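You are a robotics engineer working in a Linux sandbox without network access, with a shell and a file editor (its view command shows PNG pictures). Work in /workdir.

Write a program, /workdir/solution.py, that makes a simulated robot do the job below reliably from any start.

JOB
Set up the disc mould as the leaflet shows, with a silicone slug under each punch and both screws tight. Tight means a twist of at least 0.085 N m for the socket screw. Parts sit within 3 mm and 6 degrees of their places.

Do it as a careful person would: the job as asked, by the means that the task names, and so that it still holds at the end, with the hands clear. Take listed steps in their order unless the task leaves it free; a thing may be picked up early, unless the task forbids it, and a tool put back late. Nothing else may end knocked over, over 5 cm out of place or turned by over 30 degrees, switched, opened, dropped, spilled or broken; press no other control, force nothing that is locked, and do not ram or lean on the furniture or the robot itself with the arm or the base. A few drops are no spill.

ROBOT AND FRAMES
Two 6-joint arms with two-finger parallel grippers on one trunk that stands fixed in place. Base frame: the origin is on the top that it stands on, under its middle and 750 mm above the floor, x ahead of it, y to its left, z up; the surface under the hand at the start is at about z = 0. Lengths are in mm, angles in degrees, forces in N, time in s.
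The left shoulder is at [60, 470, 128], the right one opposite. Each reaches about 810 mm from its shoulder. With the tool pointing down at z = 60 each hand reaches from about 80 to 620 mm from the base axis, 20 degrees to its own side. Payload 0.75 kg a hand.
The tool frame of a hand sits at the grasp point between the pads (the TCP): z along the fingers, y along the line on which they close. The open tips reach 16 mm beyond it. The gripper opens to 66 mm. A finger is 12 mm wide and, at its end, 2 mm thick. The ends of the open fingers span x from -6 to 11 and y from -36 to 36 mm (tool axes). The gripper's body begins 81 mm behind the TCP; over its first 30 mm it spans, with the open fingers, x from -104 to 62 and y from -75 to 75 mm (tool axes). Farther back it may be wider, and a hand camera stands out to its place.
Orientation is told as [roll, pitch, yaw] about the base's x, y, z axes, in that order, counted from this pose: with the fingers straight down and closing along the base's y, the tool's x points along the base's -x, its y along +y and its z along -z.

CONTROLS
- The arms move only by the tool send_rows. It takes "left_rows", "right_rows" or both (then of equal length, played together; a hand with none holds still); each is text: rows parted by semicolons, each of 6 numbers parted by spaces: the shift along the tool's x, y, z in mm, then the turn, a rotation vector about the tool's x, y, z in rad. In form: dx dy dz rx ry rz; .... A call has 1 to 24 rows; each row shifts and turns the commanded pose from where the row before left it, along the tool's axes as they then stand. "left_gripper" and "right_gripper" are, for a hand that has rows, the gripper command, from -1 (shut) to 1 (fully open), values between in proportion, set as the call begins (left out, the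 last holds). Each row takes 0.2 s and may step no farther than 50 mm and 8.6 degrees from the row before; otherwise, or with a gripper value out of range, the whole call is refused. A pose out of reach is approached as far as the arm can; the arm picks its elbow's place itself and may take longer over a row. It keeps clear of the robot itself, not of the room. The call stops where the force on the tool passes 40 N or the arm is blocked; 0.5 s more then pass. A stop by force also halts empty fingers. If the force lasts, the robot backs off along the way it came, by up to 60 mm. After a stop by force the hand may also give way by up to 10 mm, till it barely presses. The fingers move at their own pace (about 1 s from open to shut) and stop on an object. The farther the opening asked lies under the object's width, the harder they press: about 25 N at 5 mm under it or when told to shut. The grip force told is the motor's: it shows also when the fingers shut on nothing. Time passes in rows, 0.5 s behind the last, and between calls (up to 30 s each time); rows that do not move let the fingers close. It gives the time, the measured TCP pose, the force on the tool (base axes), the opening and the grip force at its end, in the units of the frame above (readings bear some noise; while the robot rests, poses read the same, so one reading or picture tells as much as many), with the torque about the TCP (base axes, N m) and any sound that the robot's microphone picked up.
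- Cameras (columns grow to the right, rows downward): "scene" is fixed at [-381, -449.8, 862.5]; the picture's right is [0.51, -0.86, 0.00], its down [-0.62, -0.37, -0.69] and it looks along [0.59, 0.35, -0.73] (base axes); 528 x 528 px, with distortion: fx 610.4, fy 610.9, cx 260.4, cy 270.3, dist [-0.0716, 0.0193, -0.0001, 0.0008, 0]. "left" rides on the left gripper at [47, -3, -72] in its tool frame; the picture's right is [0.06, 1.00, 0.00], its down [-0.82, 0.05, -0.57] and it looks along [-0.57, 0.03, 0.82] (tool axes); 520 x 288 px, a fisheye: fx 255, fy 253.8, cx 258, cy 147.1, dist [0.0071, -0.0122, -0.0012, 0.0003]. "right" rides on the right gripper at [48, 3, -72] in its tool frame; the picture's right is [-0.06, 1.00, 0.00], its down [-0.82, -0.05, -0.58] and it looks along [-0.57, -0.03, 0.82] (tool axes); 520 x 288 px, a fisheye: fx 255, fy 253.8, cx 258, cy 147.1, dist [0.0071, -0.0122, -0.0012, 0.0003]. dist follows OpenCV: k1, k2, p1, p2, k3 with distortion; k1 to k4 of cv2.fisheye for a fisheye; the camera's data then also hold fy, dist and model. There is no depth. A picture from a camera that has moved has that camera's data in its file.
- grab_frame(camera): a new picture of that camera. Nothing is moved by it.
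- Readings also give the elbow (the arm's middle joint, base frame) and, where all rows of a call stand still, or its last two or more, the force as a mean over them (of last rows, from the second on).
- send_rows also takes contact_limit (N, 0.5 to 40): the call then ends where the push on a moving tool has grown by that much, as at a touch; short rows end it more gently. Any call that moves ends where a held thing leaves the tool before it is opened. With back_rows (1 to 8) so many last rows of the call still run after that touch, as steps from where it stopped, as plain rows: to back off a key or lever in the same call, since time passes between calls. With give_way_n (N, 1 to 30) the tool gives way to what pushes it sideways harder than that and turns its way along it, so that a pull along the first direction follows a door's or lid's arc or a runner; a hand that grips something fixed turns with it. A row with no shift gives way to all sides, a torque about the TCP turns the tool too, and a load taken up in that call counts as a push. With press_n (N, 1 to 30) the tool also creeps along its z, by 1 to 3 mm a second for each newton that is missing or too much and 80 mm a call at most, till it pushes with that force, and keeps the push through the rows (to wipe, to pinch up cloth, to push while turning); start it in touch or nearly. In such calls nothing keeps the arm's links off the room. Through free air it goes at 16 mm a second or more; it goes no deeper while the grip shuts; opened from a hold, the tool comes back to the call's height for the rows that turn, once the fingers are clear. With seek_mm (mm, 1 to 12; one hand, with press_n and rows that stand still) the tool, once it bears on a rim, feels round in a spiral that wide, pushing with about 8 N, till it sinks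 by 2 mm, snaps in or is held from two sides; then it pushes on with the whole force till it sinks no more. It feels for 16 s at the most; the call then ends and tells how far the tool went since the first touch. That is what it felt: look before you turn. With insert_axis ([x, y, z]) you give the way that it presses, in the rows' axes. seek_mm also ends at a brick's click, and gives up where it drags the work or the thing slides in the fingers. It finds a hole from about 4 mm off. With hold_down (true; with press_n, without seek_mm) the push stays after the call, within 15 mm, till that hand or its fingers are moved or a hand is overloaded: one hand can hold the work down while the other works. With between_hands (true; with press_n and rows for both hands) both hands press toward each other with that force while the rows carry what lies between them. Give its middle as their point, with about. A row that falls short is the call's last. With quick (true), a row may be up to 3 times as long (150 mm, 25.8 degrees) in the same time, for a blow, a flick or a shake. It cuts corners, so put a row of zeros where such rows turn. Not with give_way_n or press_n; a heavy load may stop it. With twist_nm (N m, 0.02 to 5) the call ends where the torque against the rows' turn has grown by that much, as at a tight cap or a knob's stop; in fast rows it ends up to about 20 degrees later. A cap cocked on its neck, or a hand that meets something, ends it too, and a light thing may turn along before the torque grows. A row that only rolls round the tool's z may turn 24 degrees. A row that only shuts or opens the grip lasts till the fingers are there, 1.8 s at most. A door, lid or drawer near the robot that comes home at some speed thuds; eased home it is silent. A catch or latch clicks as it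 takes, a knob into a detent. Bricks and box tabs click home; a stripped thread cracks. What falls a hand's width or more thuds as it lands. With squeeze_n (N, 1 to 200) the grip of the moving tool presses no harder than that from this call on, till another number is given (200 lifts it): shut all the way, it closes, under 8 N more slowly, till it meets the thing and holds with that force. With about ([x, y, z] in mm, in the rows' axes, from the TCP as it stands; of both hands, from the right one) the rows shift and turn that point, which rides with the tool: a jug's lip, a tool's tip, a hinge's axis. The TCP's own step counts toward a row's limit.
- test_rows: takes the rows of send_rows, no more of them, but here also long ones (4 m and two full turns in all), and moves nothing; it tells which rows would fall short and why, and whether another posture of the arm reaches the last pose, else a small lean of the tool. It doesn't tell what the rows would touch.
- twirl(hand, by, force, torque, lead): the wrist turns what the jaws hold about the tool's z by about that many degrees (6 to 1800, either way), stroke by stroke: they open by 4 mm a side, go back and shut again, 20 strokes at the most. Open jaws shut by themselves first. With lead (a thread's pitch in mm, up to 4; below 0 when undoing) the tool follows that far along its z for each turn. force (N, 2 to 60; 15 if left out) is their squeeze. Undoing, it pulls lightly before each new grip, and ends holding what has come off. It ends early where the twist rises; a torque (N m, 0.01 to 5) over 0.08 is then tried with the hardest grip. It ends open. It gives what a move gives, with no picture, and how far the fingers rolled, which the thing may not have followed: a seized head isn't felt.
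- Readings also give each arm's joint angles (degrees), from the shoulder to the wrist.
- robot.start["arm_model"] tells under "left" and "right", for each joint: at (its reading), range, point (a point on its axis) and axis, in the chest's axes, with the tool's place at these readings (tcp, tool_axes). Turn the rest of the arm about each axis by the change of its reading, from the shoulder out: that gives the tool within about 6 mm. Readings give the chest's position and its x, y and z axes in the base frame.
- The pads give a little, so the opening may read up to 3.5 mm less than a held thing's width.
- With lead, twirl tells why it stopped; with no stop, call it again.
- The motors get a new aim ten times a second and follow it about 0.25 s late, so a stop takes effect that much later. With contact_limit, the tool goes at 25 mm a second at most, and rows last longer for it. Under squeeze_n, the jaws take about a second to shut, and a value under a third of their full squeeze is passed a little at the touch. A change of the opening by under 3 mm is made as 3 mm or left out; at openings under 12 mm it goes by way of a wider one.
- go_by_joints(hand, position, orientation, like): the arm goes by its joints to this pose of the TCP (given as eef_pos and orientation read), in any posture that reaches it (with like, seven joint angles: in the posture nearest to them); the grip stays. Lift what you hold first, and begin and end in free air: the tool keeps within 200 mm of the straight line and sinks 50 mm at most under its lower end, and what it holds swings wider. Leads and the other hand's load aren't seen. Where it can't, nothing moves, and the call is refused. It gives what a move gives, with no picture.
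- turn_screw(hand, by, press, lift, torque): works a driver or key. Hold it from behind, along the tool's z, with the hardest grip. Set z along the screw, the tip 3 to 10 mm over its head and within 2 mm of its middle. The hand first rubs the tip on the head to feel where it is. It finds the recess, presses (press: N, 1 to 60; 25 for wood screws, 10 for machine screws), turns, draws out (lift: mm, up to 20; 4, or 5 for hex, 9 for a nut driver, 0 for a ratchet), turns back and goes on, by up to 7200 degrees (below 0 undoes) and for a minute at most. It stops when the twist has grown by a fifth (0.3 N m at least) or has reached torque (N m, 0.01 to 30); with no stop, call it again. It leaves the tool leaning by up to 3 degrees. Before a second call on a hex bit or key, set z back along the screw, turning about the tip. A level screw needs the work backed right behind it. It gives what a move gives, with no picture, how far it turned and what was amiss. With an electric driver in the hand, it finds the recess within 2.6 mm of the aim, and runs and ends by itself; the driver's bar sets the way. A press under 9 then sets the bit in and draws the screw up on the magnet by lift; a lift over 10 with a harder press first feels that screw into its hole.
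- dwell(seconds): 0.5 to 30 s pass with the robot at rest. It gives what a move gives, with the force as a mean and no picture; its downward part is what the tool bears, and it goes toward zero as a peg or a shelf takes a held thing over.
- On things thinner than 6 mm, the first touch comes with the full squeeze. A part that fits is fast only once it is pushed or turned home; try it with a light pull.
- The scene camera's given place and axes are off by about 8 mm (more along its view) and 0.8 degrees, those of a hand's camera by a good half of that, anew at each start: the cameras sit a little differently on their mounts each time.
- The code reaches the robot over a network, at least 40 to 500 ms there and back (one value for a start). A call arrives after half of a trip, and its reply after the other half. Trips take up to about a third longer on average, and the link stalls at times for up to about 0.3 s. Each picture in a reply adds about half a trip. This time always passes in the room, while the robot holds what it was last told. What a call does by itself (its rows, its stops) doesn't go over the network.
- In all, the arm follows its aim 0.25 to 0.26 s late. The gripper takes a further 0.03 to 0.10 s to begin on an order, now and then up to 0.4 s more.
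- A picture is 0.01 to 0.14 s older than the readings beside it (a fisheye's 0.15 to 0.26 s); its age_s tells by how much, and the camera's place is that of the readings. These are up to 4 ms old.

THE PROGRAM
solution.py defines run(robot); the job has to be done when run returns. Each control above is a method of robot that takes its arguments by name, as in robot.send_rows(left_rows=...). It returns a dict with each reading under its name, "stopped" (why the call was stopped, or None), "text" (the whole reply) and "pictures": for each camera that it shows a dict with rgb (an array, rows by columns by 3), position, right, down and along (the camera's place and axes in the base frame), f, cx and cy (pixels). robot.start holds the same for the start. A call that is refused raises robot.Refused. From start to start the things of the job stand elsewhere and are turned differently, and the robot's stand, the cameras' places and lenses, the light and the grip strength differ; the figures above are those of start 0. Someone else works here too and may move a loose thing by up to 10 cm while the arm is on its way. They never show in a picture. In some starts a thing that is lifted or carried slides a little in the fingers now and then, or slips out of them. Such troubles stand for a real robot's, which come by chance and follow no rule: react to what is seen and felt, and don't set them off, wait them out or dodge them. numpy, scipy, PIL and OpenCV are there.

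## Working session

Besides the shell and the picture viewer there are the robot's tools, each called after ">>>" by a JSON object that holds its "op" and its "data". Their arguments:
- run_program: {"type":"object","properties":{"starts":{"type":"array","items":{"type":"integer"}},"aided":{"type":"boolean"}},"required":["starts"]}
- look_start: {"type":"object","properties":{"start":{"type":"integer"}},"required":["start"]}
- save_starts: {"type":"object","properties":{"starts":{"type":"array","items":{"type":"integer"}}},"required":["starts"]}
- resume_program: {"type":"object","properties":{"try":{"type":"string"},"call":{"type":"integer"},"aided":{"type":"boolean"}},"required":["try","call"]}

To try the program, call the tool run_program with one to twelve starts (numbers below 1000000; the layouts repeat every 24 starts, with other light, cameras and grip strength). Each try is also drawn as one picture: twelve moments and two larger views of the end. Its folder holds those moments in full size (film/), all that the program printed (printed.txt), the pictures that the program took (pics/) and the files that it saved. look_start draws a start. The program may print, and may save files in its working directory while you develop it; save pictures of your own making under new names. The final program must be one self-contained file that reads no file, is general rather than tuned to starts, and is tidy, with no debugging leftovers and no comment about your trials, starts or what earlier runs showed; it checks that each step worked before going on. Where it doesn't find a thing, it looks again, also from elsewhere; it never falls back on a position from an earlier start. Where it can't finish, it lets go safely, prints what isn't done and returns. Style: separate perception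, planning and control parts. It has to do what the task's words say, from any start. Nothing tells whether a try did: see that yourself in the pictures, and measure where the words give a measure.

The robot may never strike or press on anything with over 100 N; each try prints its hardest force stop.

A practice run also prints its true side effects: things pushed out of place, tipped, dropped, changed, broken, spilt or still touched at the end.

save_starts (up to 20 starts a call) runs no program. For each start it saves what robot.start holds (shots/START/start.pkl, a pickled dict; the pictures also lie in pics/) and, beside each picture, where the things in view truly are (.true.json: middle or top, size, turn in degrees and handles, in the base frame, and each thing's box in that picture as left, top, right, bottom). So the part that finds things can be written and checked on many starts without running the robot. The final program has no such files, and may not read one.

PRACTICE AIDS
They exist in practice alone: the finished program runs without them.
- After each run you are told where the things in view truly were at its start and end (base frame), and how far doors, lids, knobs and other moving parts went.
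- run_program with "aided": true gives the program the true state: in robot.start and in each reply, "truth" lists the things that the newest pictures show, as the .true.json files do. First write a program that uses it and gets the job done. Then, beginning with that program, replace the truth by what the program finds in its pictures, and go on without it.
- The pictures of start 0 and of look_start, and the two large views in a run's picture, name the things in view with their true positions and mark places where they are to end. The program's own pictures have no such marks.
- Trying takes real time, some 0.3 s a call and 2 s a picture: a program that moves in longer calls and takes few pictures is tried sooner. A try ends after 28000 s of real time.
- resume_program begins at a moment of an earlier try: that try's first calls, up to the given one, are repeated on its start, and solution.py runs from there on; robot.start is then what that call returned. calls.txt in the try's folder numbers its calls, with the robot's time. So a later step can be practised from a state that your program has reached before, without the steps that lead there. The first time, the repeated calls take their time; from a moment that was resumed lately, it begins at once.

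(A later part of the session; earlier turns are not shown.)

>>> {"op": "run_program", "data": {"starts": [99,92], "aided": true}}

```text
start 99: the program ran to its end; ended at 185 s after 99 calls; force stops 1, the hardest at 40 N; side effects: dm press is still touched; picture: runs/045_start99/film.png
truly, at the start (base frame, mm): mould bolster middle [152.0, -58.0, 14.0], turned -79.0 degrees; cavity insert middle [29.0, 114.0, 20.0], turned -80.0 degrees; silicone slug middle [193.0, -191.0, 6.0], turned -109.0 degrees; brass punch middle [22.0, -127.0, 14.0], turned -117.0 degrees; cavity insert middle [4.0, 195.0, 20.0], turned -90.0 degrees; silicone slug middle [167.0, -276.0, 6.0], turned -101.0 degrees; brass punch middle [142.0, -230.0, 14.0], turned -95.0 degrees; cavity insert middle [34.0, 284.0, 20.0], turned -109.0 degrees; silicone slug middle [276.0, -374.0, 6.0], turned -81.0 degrees; brass punch middle [116.0, -322.0, 14.0], turned -86.0 degrees; retainer plate middle [128.0, 193.0, 6.0], turned -105.0 degrees; press plate middle [272.0, 227.0, 6.0], turned -119.0 degrees; guide pillar middle [263.0, -197.0, 44.0], turned -98.0 degrees; guide pillar middle [257.0, -247.0, 44.0], turned -98.0 degrees; stem thermometer middle [249.0, -305.0, 28.0], turned -98.0 degrees; socket screw middle [275.0, -108.0, 26.0], turned -98.0 degrees
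truly, at the end (base frame, mm): mould bolster middle [152.0, -58.0, 14.0], turned -79.0 degrees; cavity insert middle [29.0, 114.0, 20.0], turned -80.0 degrees; silicone slug middle [193.0, -191.0, 6.0], turned -109.0 degrees; brass punch middle [22.0, -127.0, 14.0], turned -117.0 degrees; cavity insert middle [4.0, 195.0, 20.0], turned -90.0 degrees; silicone slug middle [167.0, -276.0, 6.0], turned -101.0 degrees; brass punch middle [142.0, -230.0, 14.0], turned -95.0 degrees; cavity insert middle [34.0, 284.0, 20.0], turned -109.0 degrees; silicone slug middle [276.0, -374.0, 6.0], turned -81.0 degrees; brass punch middle [116.0, -322.0, 14.0], turned -86.0 degrees; retainer plate middle [128.0, 193.0, 6.0], turned -105.0 degrees; press plate middle [272.0, 227.0, 6.0], turned -119.0 degrees; guide pillar middle [263.0, -197.0, 44.0], turned -98.0 degrees; guide pillar middle [257.0, -247.0, 44.0], turned -98.0 degrees; stem thermometer middle [249.0, -305.0, 28.0], turned -98.0 degrees; socket screw middle [275.0, -108.0, 26.0], turned -98.0 degrees
call 82
press plate before [272.0, 227.0, 6.0] yaw -119.0 tilt 0
 drag 3 [12. 22.] [ 1.1 -0.1 18.7] [ 3.  -7.1  1.9] [272.0, 228.0, 6.0] yaw -119.0 tilt 0
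press plate before [272.0, 228.0, 6.0] yaw -119.0 tilt 0
ration.joints(self.side, tool) for tool in tools])
    ~~~~~~~~~~~^^^^^^^^^^^^^^^^^^^^^^^^^^^^^^^^^^^^^^^^^^^^^^^^^^^^^^^^^^^^^^
  File "solution.py", line 2174, in follow
    self.insist(self.send([*self.rows_along(path), np.zeros(6)]))
    ~~~~~~~~~~~^^^^^^^^^^^^^^^^^^^^^^^^^^^^^^^^^^^^^^^^^^^^^^^^^^
  File "solution.py", line 2150, in insist
    raise Trouble(f"the {self.side} arm was {stopped}")
<run_path>.Trouble: the left arm was stopped in row 9 (left hand): the force on the tool passed its limit at 40 N (the readings are from after the stop); the commanded pose is now the measured one

start 92: the program ran to its end; ended at 321 s after 161 calls; force stops 1, the hardest at 52 N; side effects: dm press is still touched; picture: runs/045_start92/film.png
truly, at the start (base frame, mm): mould bolster middle [191.0, -20.0, 14.0], turned -66.0 degrees; cavity insert middle [27.0, 81.0, 20.0], turned -69.0 degrees; silicone slug middle [149.0, -156.0, 6.0], turned -124.0 degrees; brass punch middle [119.0, -217.0, 14.0], turned -94.0 degrees; cavity insert middle [-2.0, 184.0, 20.0], turned -114.0 degrees; silicone slug middle [169.0, -264.0, 6.0], turned -95.0 degrees; brass punch middle [45.0, -286.0, 14.0], turned -78.0 degrees; cavity insert middle [-21.0, 240.0, 20.0], turned -87.0 degrees; silicone slug middle [173.0, -360.0, 6.0], turned -59.0 degrees; brass punch middle [90.0, -263.0, 14.0], turned -97.0 degrees; retainer plate middle [131.0, 230.0, 6.0], turned -86.0 degrees; press plate middle [279.0, 207.0, 6.0], turned -80.0 degrees; guide pillar middle [282.0, -307.0, 44.0], turned -102.0 degrees; guide pillar middle [271.0, -356.0, 44.0], turned -102.0 degrees; stem thermometer middle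 [259.0, -413.0, 28.0], turned -102.0 degrees; socket screw middle [301.0, -219.0, 26.0], turned -102.0 degrees
truly, at the end (base frame, mm): mould bolster middle [191.0, -20.0, 14.0], turned -66.0 degrees; cavity insert middle [27.0, 81.0, 20.0], turned -69.0 degrees; silicone slug middle [149.0, -156.0, 6.0], turned -124.0 degrees; brass punch middle [119.0, -217.0, 14.0], turned -94.0 degrees; cavity insert middle [-2.0, 184.0, 20.0], turned -114.0 degrees; silicone slug middle [169.0, -264.0, 6.0], turned -95.0 degrees; brass punch middle [45.0, -286.0, 14.0], turned -78.0 degrees; cavity insert middle [-21.0, 240.0, 20.0], turned -87.0 degrees; silicone slug middle [173.0, -360.0, 6.0], turned -59.0 degrees; brass punch middle [90.0, -263.0, 14.0], turned -97.0 degrees; retainer plate middle [131.0, 230.0, 6.0], turned -86.0 degrees; press plate middle [338.0, 305.0, 80.0], turned 92.0 degrees; guide pillar middle [282.0, -307.0, 44.0], turned -102.0 degrees; guide pillar middle [271.0, -356.0, 44.0], turned -102.0 degrees; stem thermometer middle [259.0, -413.0, 28.0], turned -102.0 degrees; socket screw middle [301.0, -219.0, 26.0], turned -102.0 degrees
call 82
press plate before [279.0, 207.0, 6.0] yaw -80.0 tilt 0
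 drag 3 [-4. 25.] [ 0.4 -0.8  4.1] [ 5.4 -5.7 -1.1] [359.0, 244.0, 6.0] yaw -72.0 tilt 0
press plate before [359.0, 244.0, 6.0] yaw -72.0 tilt 0
 drag 7 [  4. -25.] [ 1.1 -1.1  4.5] [-4.4  6.3 -0.7] [359.0, 244.0, 6.0] yaw -72.0 tilt 0
 sq 200 32.9 49.6 [358.0, 245.0, 62.0] yaw -73.0 tilt 1
 sq 16 13.7 50.0 [357.0, 251.0, 38.0] yaw -72.0 tilt 24
 sq 9 6.6 50.0 [357.0, 251.0, 37.0] yaw -73.0 tilt 23
   high 50.0 [ 1.1 -0.8 -8.1] [337.0, 308.0, 101.0] yaw -73.0 tilt 84
ation.joints(self.side, tool) for tool in tools])
    ~~~~~~~~~~~^^^^^^^^^^^^^^^^^^^^^^^^^^^^^^^^^^^^^^^^^^^^^^^^^^^^^^^^^^^^^^
  File "solution.py", line 2174, in follow
    self.insist(self.send([*self.rows_along(path), np.zeros(6)]))
    ~~~~~~~~~~~^^^^^^^^^^^^^^^^^^^^^^^^^^^^^^^^^^^^^^^^^^^^^^^^^^
  File "solution.py", line 2150, in insist
    raise Trouble(f"the {self.side} arm was {stopped}")
<run_path>.Trouble: the left arm was stopped in row 23 (left hand): the force on the tool passed its limit at 52 N (the readings are from after the stop); the commanded pose is now the measured one
```

```bash
cd /workdir; ls; wc -l src/*; cat build.sh
```

```text
__pycache__
build.sh
dev
pics
runs
shots
solution.py
src
start0
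tmp
   110 src/00_head.py
   315 src/10_shapes.py
   201 src/20_picture.py
   116 src/22_calib.py
   151 src/24_find.py
   207 src/25_astray.py
   377 src/26_bench.py
    91 src/30_kin.py
    94 src/32_plan.py
   402 src/34_grasp.py
   190 src/50_hand.py
   164 src/52_insert.py
   480 src/60_fitter.py
   155 src/70_job.py
    13 src/90_run.py
  3066 total
#!/bin/bash
# usage: build.sh [dev script]  -> solution.py
cd /workdir
if [ -n "$1" ]; then cat src/[0-8]*.py dev/devlib.py "$1" > solution.py; else cat src/*.py | grep -v '#DEV$' > solution.py; fi
python -m py_compile solution.py && wc -l solution.py
```

```bash
cd /workdir; cat src/34_grasp.py
```

```text
# ======================================================================================================
# Planning: grasps, strokes and views
# ======================================================================================================

@dataclass(frozen=True)
class Handling:
    """How a kind of part is taken. A lean is the fingers' angle against the part's axis, in degrees."""
    side: str              # the hand that is tried first
    grip: float            # how high over the part's foot the pads hold it
    depth: float           # how far the fingertips reach past that
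    leans: tuple           # the least and the greatest lean with which it can be set in
    best_lean: float = 0.0
    slack: float = 8.0     # how much wider than the part the fingers open to let go


HANDLING = {
    INSERT: Handling("left", 29.0, 5.0, (-24, 24)),
    RETAINER: Handling("left", 7.5, 4.0, (-24, 24)),
    PRESS_PLATE: Handling("left", 7.5, 4.0, (-24, 24)),
    SCREW: Handling("right", 22.5, 4.0, (-48, 32), slack=16.0),
    SLUG: Handling("right", 8.5, 2.0, (-8, 8)),
    PUNCH: Handling("right", 20.0, 5.0, (-24, 32), best_lean=8.0),
    PILLAR: Handling("right", 58.0, 5.0, (-48, 32)),
    THERMOMETER: Handling("right", 41.0, 6.0, (-48, 32), best_lean=16.0),
}
WIDEST_OPENING, LOOKING_OPENING, OPENING_ROOMS = 66.0, 26.0, (18.0, 9.0)
HOVER, LIFT = 26.0, 42.0
MOST_LEAN, ASLANT = 52.5, 48.0
SCREW_HOME, SCREW_PITCH, SCREW_GRIP, TURNING_OPENING = 20.0, 1.0, 22.8, 20.0


@dataclass(frozen=True)
class Seat:
    """A part's place in the bolster's frame, with the heights of its foot at the hole's rim and at home."""
    shape: object
    place: tuple
    rim: float
    home: float
    fall: float = 0.0   # how far above home the fingers have to let go

    def at(self, height):
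        return flat_pose(*self.place, 0, height)

    def opens_in(self, member):
        """Whether the hole's rim lies in the top of this member of the mould."""
        rim = carry(inv(member.pose), [(*self.place, self.rim)])
        return abs(rim[0, 2] - member.shape.height) < 1 and member.shape.distance(rim)[0] < 1


def sides_for(shape):
    return sorted(SIDES, key=lambda side: side != HANDLING[shape].side)


@dataclass(frozen=True, eq=False)
class Grip:
    """The tool's pose on a part, in the part's frame, and the part's width between the fingers.

    The fingertips may stay short of that pose by the spare depth.
    """
    lean: float
    tool: np.ndarray
    width: float
    spare_depth: float

    def held(self, shape):
        return Held(shape, inv(self.tool), self.width)


def grip_on(shape, lean, height=None):
    """The grip across a part: at its usual height, or at its thickest if the fingers come from its side."""
    if height is None:
        height = HANDLING[shape].grip if abs(lean) < 60 else np.mean(max(shape.steps)[1:])
    if isinstance(shape, Block):
        width = shape.width
    else:
        width = 2 * max(radius for radius, low, high in shape.steps if low <= height <= high)
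    depth = max(HANDLING[shape].depth, 4.0 * (abs(lean) > 20))
    return Grip(lean, tool_at(UP * height, 0, lean) @ pose(UP * depth - PINCH), width, depth - 0.5)


def makeshift_grips(shape):
    """Yields costs and grips that serve only to lift a lying part away from a wall.

    They take it across at other heights, or by its two ends. If they come askew, it turns straight between the pads.
    """
    grips = [grip_on(shape, side * lean, height) for side in (-1, 1) for lean in range(45, 136, 15)
             for height in (4, shape.height / 2, shape.height - 4)]
    if shape.height < WIDEST_OPENING - 12:
        grips += [Grip(90, tool_at(UP * shape.height / 2, 0, 90) @ flat_pose(0, 0, roll) @ pose((shift, 0, 3) - PINCH),
                       shape.height, 4.5) for roll in (-90, 90) for shift in (-3, 0, 3)]
    for askew, grip in itertools.product((0, -20, 20), grips):
        if not askew or abs(grip.lean) == 90:
            yield abs(askew) / 4, replace(grip, tool=grip.tool @ pose(PINCH) @ flat_pose(0, 0, askew) @ pose(-PINCH))


def lean_of(tool_part):
    return np.degrees(np.arctan2(-tool_part[0, 2], -tool_part[2, 2]))


def overhang(shape, tool_part):
    """How far a part reaches up between the fingers."""
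    return PINCH[2] - carry(tool_part, shape.skin())[:, 2].min()


def lies(tilt):
    return 45 < tilt < 135


def spins_of(shape, tilt=0.0):
    """The turns about its own axis at which a part that rests at this tilt can be gripped."""
    if isinstance(shape, Block):
        return 0, 180
    return [half + aside for half in (0, 180) for aside in (0, -12, 12, -24, 24)] if lies(tilt) else range(0, 360, 15)


def tilts_of(shape):
    """The tilts at which a part can be put down, the most upright first."""
    return shape.rests if shape in RACKED else (0, *shape.rests)


@dataclass(frozen=True)
class Grasp:
    part: Thing
    side: str
    grip: Grip
    spin: float
    opening: float

    def frame(self, part_pose):
        """The part's pose, turned about its axis so that the grip applies."""
        return part_pose @ flat_pose(0, 0, self.spin)

    def tool(self, part_pose):
        """The tool's pose, raised where the fingertips would meet the bench."""
        tool = self.frame(part_pose) @ self.grip.tool
        lowest = carry(tool, np.vstack(Fingers(self.opening).both([Fingers.TIP_NEAR, Fingers.TIP_FAR])))[:, 2].min()
        return shifted(tool, UP * max(min(part_pose[2, 3], 0) + 0.6 - lowest, 0))

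    def shallowness(self, part_pose):
        """What it costs that the bench keeps the fingertips from closing around the part's middle."""
        _, aside, lost = carry(inv(self.tool(part_pose)) @ self.frame(part_pose) @ self.grip.tool, PINCH) - PINCH
        return np.inf if lost > self.grip.spare_depth else 4 * abs(aside) + lost ** 2

    def is_blind(self, bench):
        """Whether the part lies behind something for the camera of the hand that comes for it."""
        part_pose = bench.pose_of(self.part)
        eye = (drawn_back(self.tool(part_pose), 15) @ bench.calibration.mount(self.side))[:3, 3]
        points = carry(part_pose, axis_of(self.part.shape))
        return lies(tilt_of(part_pose)) and hidden_by(bench.things(without=self.part), points, eye).mean() > 0.5

    def resembles(self, other):
        return (norm(self.part.place - other.part.place) < 10 and self.side == other.side
                and self.grip.width == other.grip.width and abs(self.grip.lean - other.grip.lean) < 10
                and abs(wrap(self.spin - other.spin)) < 35)


def raised(tool, rises):
    return [shifted(tool, UP * rise) for rise in rises]


def drawn_back(tool, distance):
    return tool @ pose(-UP * distance)


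def strain(space, tools):
    """How ill a tool pose, and the ones near it that follow, suit the arm; infinite where they will not do."""
    if 180 - tilt_of(tools[0]) > MOST_LEAN or space.arm.margin(space.arm.joints(tools[0])) < 0:
        return np.inf
    postures, gaps = space.postures(tools)
    if gaps.min() < 0.5 or np.abs(postures - postures[0]).max() > 60:
        return np.inf
    _, _, elbow, forearm, pitch, roll = postures[0]
    return (20 / (gaps.min() + 1) + (forearm / 25) ** 2 + abs(roll) / 70 + (max(50 - elbow, 0) / 12) ** 2
            + (max(40 - pitch, 0) / 12) ** 2 + 4 / (1 + min(space.arm.margin(joints) for joints in postures)))


def plan_seating(bench, side, seat, tool_part, width, short=0.0):
    """The strain and the spin of the easiest way to hold a part, which has this pose in the hand, into its seat.

    The part may stay short of its full depth by so much.
    """
    handling = HANDLING[seat.shape]
    if not handling.leans[0] - 6 < lean_of(tool_part) < handling.leans[1] + 6:
        return np.inf, None
    space = Space(side, bench.things(), min(width + handling.slack, WIDEST_OPENING))
    depth, goal = seat.rim - seat.home - seat.fall, bench.mould.pose @ seat.at(seat.home + seat.fall)
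    rises = short, depth + 8, depth + HOVER
    return min((strain(space, raised(goal @ flat_pose(0, 0, spin) @ inv(tool_part), rises)), spin)
               for spin in spins_of(seat.shape))


def free_spots(bench, arm, shape):
    """Places on the bench that have room for a part and suit the arm, the best first."""
    spots = np.array([(x, y, 8.0) for x in range(40, 341, 20) for y in range(-360, 361, 20) if np.hypot(x, y) > 140])
    room = np.min([thing.shape.distance(carry(inv(thing.pose), spots))
                   for thing in (*bench.things(), *bench.keys, *MAST)], axis=0)
    costs = (3 * np.maximum(np.abs(norm((arm.shoulder - spots)[:, :2], axis=1) - 345) - 35, 0)
             + 0.1 * norm(spots - bench.mould.place, axis=1)
             - 3 * np.minimum(room, shape.height / 2 + 50 + 50 * isinstance(shape, Block)))
    return spots[np.argsort(costs)[:60:4]]


def rests_at(bench, side, held, spot, tilt):
    """The strains and the poses with which a held part can be put down at a spot, the easiest first."""
    obstacles, opening = bench.things() + bench.keys, min(held.width + HANDLING[held.shape].slack, WIDEST_OPENING)
    empty, loaded = Space(side, obstacles, opening), Space(side, obstacles, opening, held)
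    options = []
    for yaw, spin in itertools.product(range(0, 360, 15), (0, 180) if lies(tilt) else [0]):
        rest = resting(held.shape, spot, yaw, tilt) @ flat_pose(0, 0, spin)
        cost = strain(empty, [rest @ inv(held.pose)])
        if np.isfinite(cost):
            options.append((cost + strain(loaded, raised(rest @ inv(held.pose), (8, HOVER + 8))), rest))
    return sorted((option for option in options if np.isfinite(option[0])), key=first_of)


class Route:
    """Plans how a part gets to its seat: by one grasp if that will do, else by being put down better in between.

    The goal of a grasp is the seat, or the tilt at which the part is to be put down, or just to get it clear.
    """

    SEAT, CLEAR = "seat", "clear"
    FAILURE = 30.0   # what it costs that a like grasp has failed

    def __init__(self, bench, seat, failed=()):
        self.bench, self.seat, self.shape, self.failed = bench, seat, seat.shape, failed
        self.handling = HANDLING[seat.shape]
        self.goals = (self.SEAT, *tilts_of(seat.shape))
        self.known_costs = {}

    def seating_costs(self, side):
        least, greatest = self.handling.leans
        for lean in range(least, greatest + 1, 8):
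            grip = grip_on(self.shape, lean)
            yield (abs(lean - self.handling.best_lean) / 6
                   + plan_seating(self.bench, side, self.seat, inv(grip.tool), grip.width)[0]), grip

    def resting_costs(self, side, tilt):
        spots = free_spots(self.bench, Arm(side), self.shape)[:2]
        for lean in range(-176, 177, 8):
            if abs(abs(lean) - tilt) < (MOST_LEAN - 4 if self.shape.rests else 41):
                grip = grip_on(self.shape, lean)
                costs = [cost for spot in spots
                         for cost, _ in rests_at(self.bench, side, grip.held(self.shape), spot, tilt)]
                yield abs(abs(lean) - tilt) / 12 + min(costs, default=np.inf) / 2, grip

    def grip_costs(self, side, goal):
        """How ill the grips suit a goal, the best first."""
        if goal == self.CLEAR:
            return makeshift_grips(self.shape) if self.shape.rests else ()
        if (side, goal) not in self.known_costs:
            costs = self.seating_costs(side) if goal == self.SEAT else self.resting_costs(side, goal)
            self.known_costs[side, goal] = sorted(costs, key=first_of)
        return self.known_costs[side, goal]

    def easiest_grasp(self, parts, side, goal, obstacles, room, limit):
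        best = (limit, None)
        for (cost, grip), part in itertools.product(self.grip_costs(side, goal), parts):
            if cost >= best[0]:
                break
            part_pose, opening = self.bench.pose_of(part), min(grip.width + room, WIDEST_OPENING)
            back = overhang(self.shape, inv(grip.tool)) + HOVER
            space = Space(side, self.bench.things(without=part) + obstacles, opening)
            for spin in spins_of(self.shape, tilt_of(part_pose)):
                grasp = Grasp(part, side, grip, spin, opening)
                tool = grasp.tool(part_pose)
                way = raised(tool, (0, LIFT / 2, LIFT)) + [drawn_back(tool, 12), drawn_back(tool, back)]
                total = (cost + grasp.shallowness(part_pose) + self.FAILURE * sum(map(grasp.resembles, self.failed))
                         + strain(space, way))
                if total < best[0]:
                    best = min(best, (total + 12 * grasp.is_blind(self.bench), grasp), key=first_of)
        return best

    def best_grasp(self, parts, goals, obstacles, room, limit=np.inf):
        """The strain and the grasp for the first of these goals that can be reached with a strain under the limit."""
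        for goal, side in itertools.product(goals, sides_for(self.shape)):
            cost, grasp = self.easiest_grasp(parts, side, goal, obstacles, room, limit)
            if grasp:
                return cost, grasp
        return np.inf, None

    def grasp(self, parts):
        """The best grasp on any of these parts.

        If it can, it is none that keeps failing, keeps off the hex key, is no makeshift and has room at the fingers.
        """
        for limit, obstacles, goals, room in itertools.product((2 * self.FAILURE, np.inf), (self.bench.keys, []),
                                                               (self.goals, [self.CLEAR]), OPENING_ROOMS):
            _, grasp = self.best_grasp(parts, goals, obstacles, room, limit)
            if grasp:
                return grasp
        raise Cornered(f"no grasp suits the {self.shape.name}")

    def rest(self, side, held):
        """A pose in which to put down the held part: as upright as may be, and so that the next grasp gets further.

        A slender part that the arm cannot lay flat is set down aslant, and tips over from there.
        """
        for rank, tilt in enumerate(tilts_of(self.shape) + (ASLANT,) * (self.shape in RACKED)):
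            further, any_rest = self.goals[:rank + 1], None
            for spot in free_spots(self.bench, Arm(side), self.shape):
                rests = rests_at(self.bench, side, held, spot, tilt)
                options = [(cost / 2 + self.best_grasp([Thing(self.shape, on_bench(self.shape, rest))], further,
                                                       self.bench.keys, OPENING_ROOMS[0])[0], rest)
                           for cost, rest in (rests if lies(tilt) or isinstance(self.shape, Block) else rests[:1])]
                cost, rest = min(options, key=first_of, default=(np.inf, None))
                if np.isfinite(cost):
                    return rest
                any_rest = rest if any_rest is None else any_rest
            if any_rest is not None:
                return any_rest
        raise Trouble(f"there is no place to put the {self.shape.name} down")


def shoves_at(part):
    """Yields the first and the last point of level lines that meet a lying part at an end or a side, and squarely."""
    shape, yaw = part.shape, yaw_at(part.shape, part.pose, 90)
    lines = [(height, way) for height in (3, shape.height / 2, shape.height - 3) for way in (-90, 90)]
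    for height, way in lines + [(3, 0), (shape.height - 3, 180)]:
        point = carry(part.pose, UP * height)
        for slant, aside, length in itertools.product((0, -12, 12, -25, 25), (0, -3, 3), (25, 50)):
            frame = flat_pose(*point[:2], yaw + way + slant, max(point[2] - shape.radius, 0) + 2.5)
            yield carry(frame, [(-shape.radius - 9, aside, 0), (length, aside, 0)])


def plan_shove(bench, part, random):
    """The arm, and its first and last pose, with which the shut fingertips push a part toward open ground.

    Chance has a part in the choice, so that a shove which has not helped is not made over and over.
    """
    things = [*bench.things(without=part), *bench.keys, *MAST]
    lines = [(random.uniform(0, 8) - min(gaps_to(things, ends[1:])[0], 40), ends) for ends in shoves_at(part)
             if gaps_to(things, np.linspace(*ends, 9)).min() > 4.5]
    best = (np.inf, None)
    for (cost, ends), side in itertools.product(sorted(lines, key=first_of), SIDES):
        if cost + 8 > best[0]:
            break
        around, free = Space(side, [*things, part], 0), Space(side, things, 0)
        for heading, lean in itertools.product(range(0, 360, 20), (0, -20, 20, -35, 35)):
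            tools = [tool_at(point, heading, lean) @ pose(-PINCH) for point in np.linspace(*ends, 5)]
            total = cost + strain(around, [drawn_back(tools[0], back) for back in (0, 15, LIFT)]) / 2
            if total < best[0]:
                total += strain(free, tools + raised(tools[-1], (15, LIFT))) / 2
                best = min(best, (total, (side, tools[0], tools[-1])), key=first_of)
    if best[1] is None:
        raise Trouble(f"there is no room to get at the {part.shape.name}")
    return best[1]


def turning_pose(foot, heading):
    """The tool's pose with the fingertips around the head of a screw whose foot is here."""
    return tool_at(foot + UP * SCREW_GRIP, heading) @ pose(-PINCH)


def plan_strokes(obstacles, foot):
    """The arm, and the first and the last heading, of the longest clockwise stroke around a screw."""
    options = []
    for side in SIDES:
        space = Space(side, obstacles, TURNING_OPENING)
        reach = (foot - space.arm.shoulder)[:2]
        headings = np.degrees(np.arctan2(reach[1], reach[0])) + np.arange(-150.0, 151.0, 10.0)
        postures, low = space.postures([turning_pose(foot + 3 * UP, heading) for heading in headings])
        _, high = space.postures([turning_pose(foot + HOVER * UP, heading) for heading in headings])
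        for free, run in itertools.groupby(range(len(headings)), lambda k: low[k] > 3.0 and high[k] > 8):
            run = list(run)
            if free and len(run) > 8:
                spare = max(1, (len(run) - 25) // 2)
                first, last = headings[run[-1 - spare]], headings[run[spare]]
                options.append((first - last - 8 * max(60 - postures[0][2], 0) - norm(reach) / 10, side, first, last))
    if not options:
        raise Trouble("there is no room to turn the screw")
    return max(options)[1:]


PARK = np.array([35.0, -8.0, 100.0, 0.0, 112.0, 0.0])
NEAR_VIEW, FAR_VIEW = np.array([0, -8, 105, 0, 112, 0.0]), np.array([0, 6, 83, 0, 103, 0.0])
SURVEY = {"left": [NEAR_VIEW + WAIST * waist for waist in (35, 62, 87, 112)]
          + [FAR_VIEW + WAIST * waist for waist in (96, 81, 66, 51)],
          "right": [NEAR_VIEW + WAIST * waist for waist in (10, 35, 65, 95)]
          + [FAR_VIEW + WAIST * waist for waist in (90, 74, 58, 42)]}


def bearing_to(arm, place):
    return np.degrees(np.arctan2(place[1] - arm.shoulder[1], place[0] - arm.shoulder[0]))


def views_of(arm, place):
    """Yields, for one side after another, tool poses that show a place on the bench from near by."""
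    for aside in (0, -55, 50, -110, 100, 25, -25):
        heading = bearing_to(arm, place) + aside * arm.sign
        ahead = flat_pose(0, 0, heading)[:3, 0]
        tools = [tool_at(place * (1, 1, 0) - back * ahead + height * UP, heading, lean)
                 for back, height, lean in ((45, 125, 0), (15, 125, -12), (75, 120, 16), (-15, 135, -24), (40, 175, 0))]
        yield [tool for tool in tools if norm((tool[:3, 3] - arm.shoulder)[:2]) > 120]


def views_over(arm, point):
    """Tool poses that show a point of the mould from close by: from above, and from both sides."""
    return [tool_at(point + UP * 42, bearing_to(arm, point) + aside, lean) @ pose((0, shift, 0) - PINCH)
            for aside, lean, shift in ((0, -6, 0), (0, 0, 48), (0, 0, -48), (70, -4, 0))]
```

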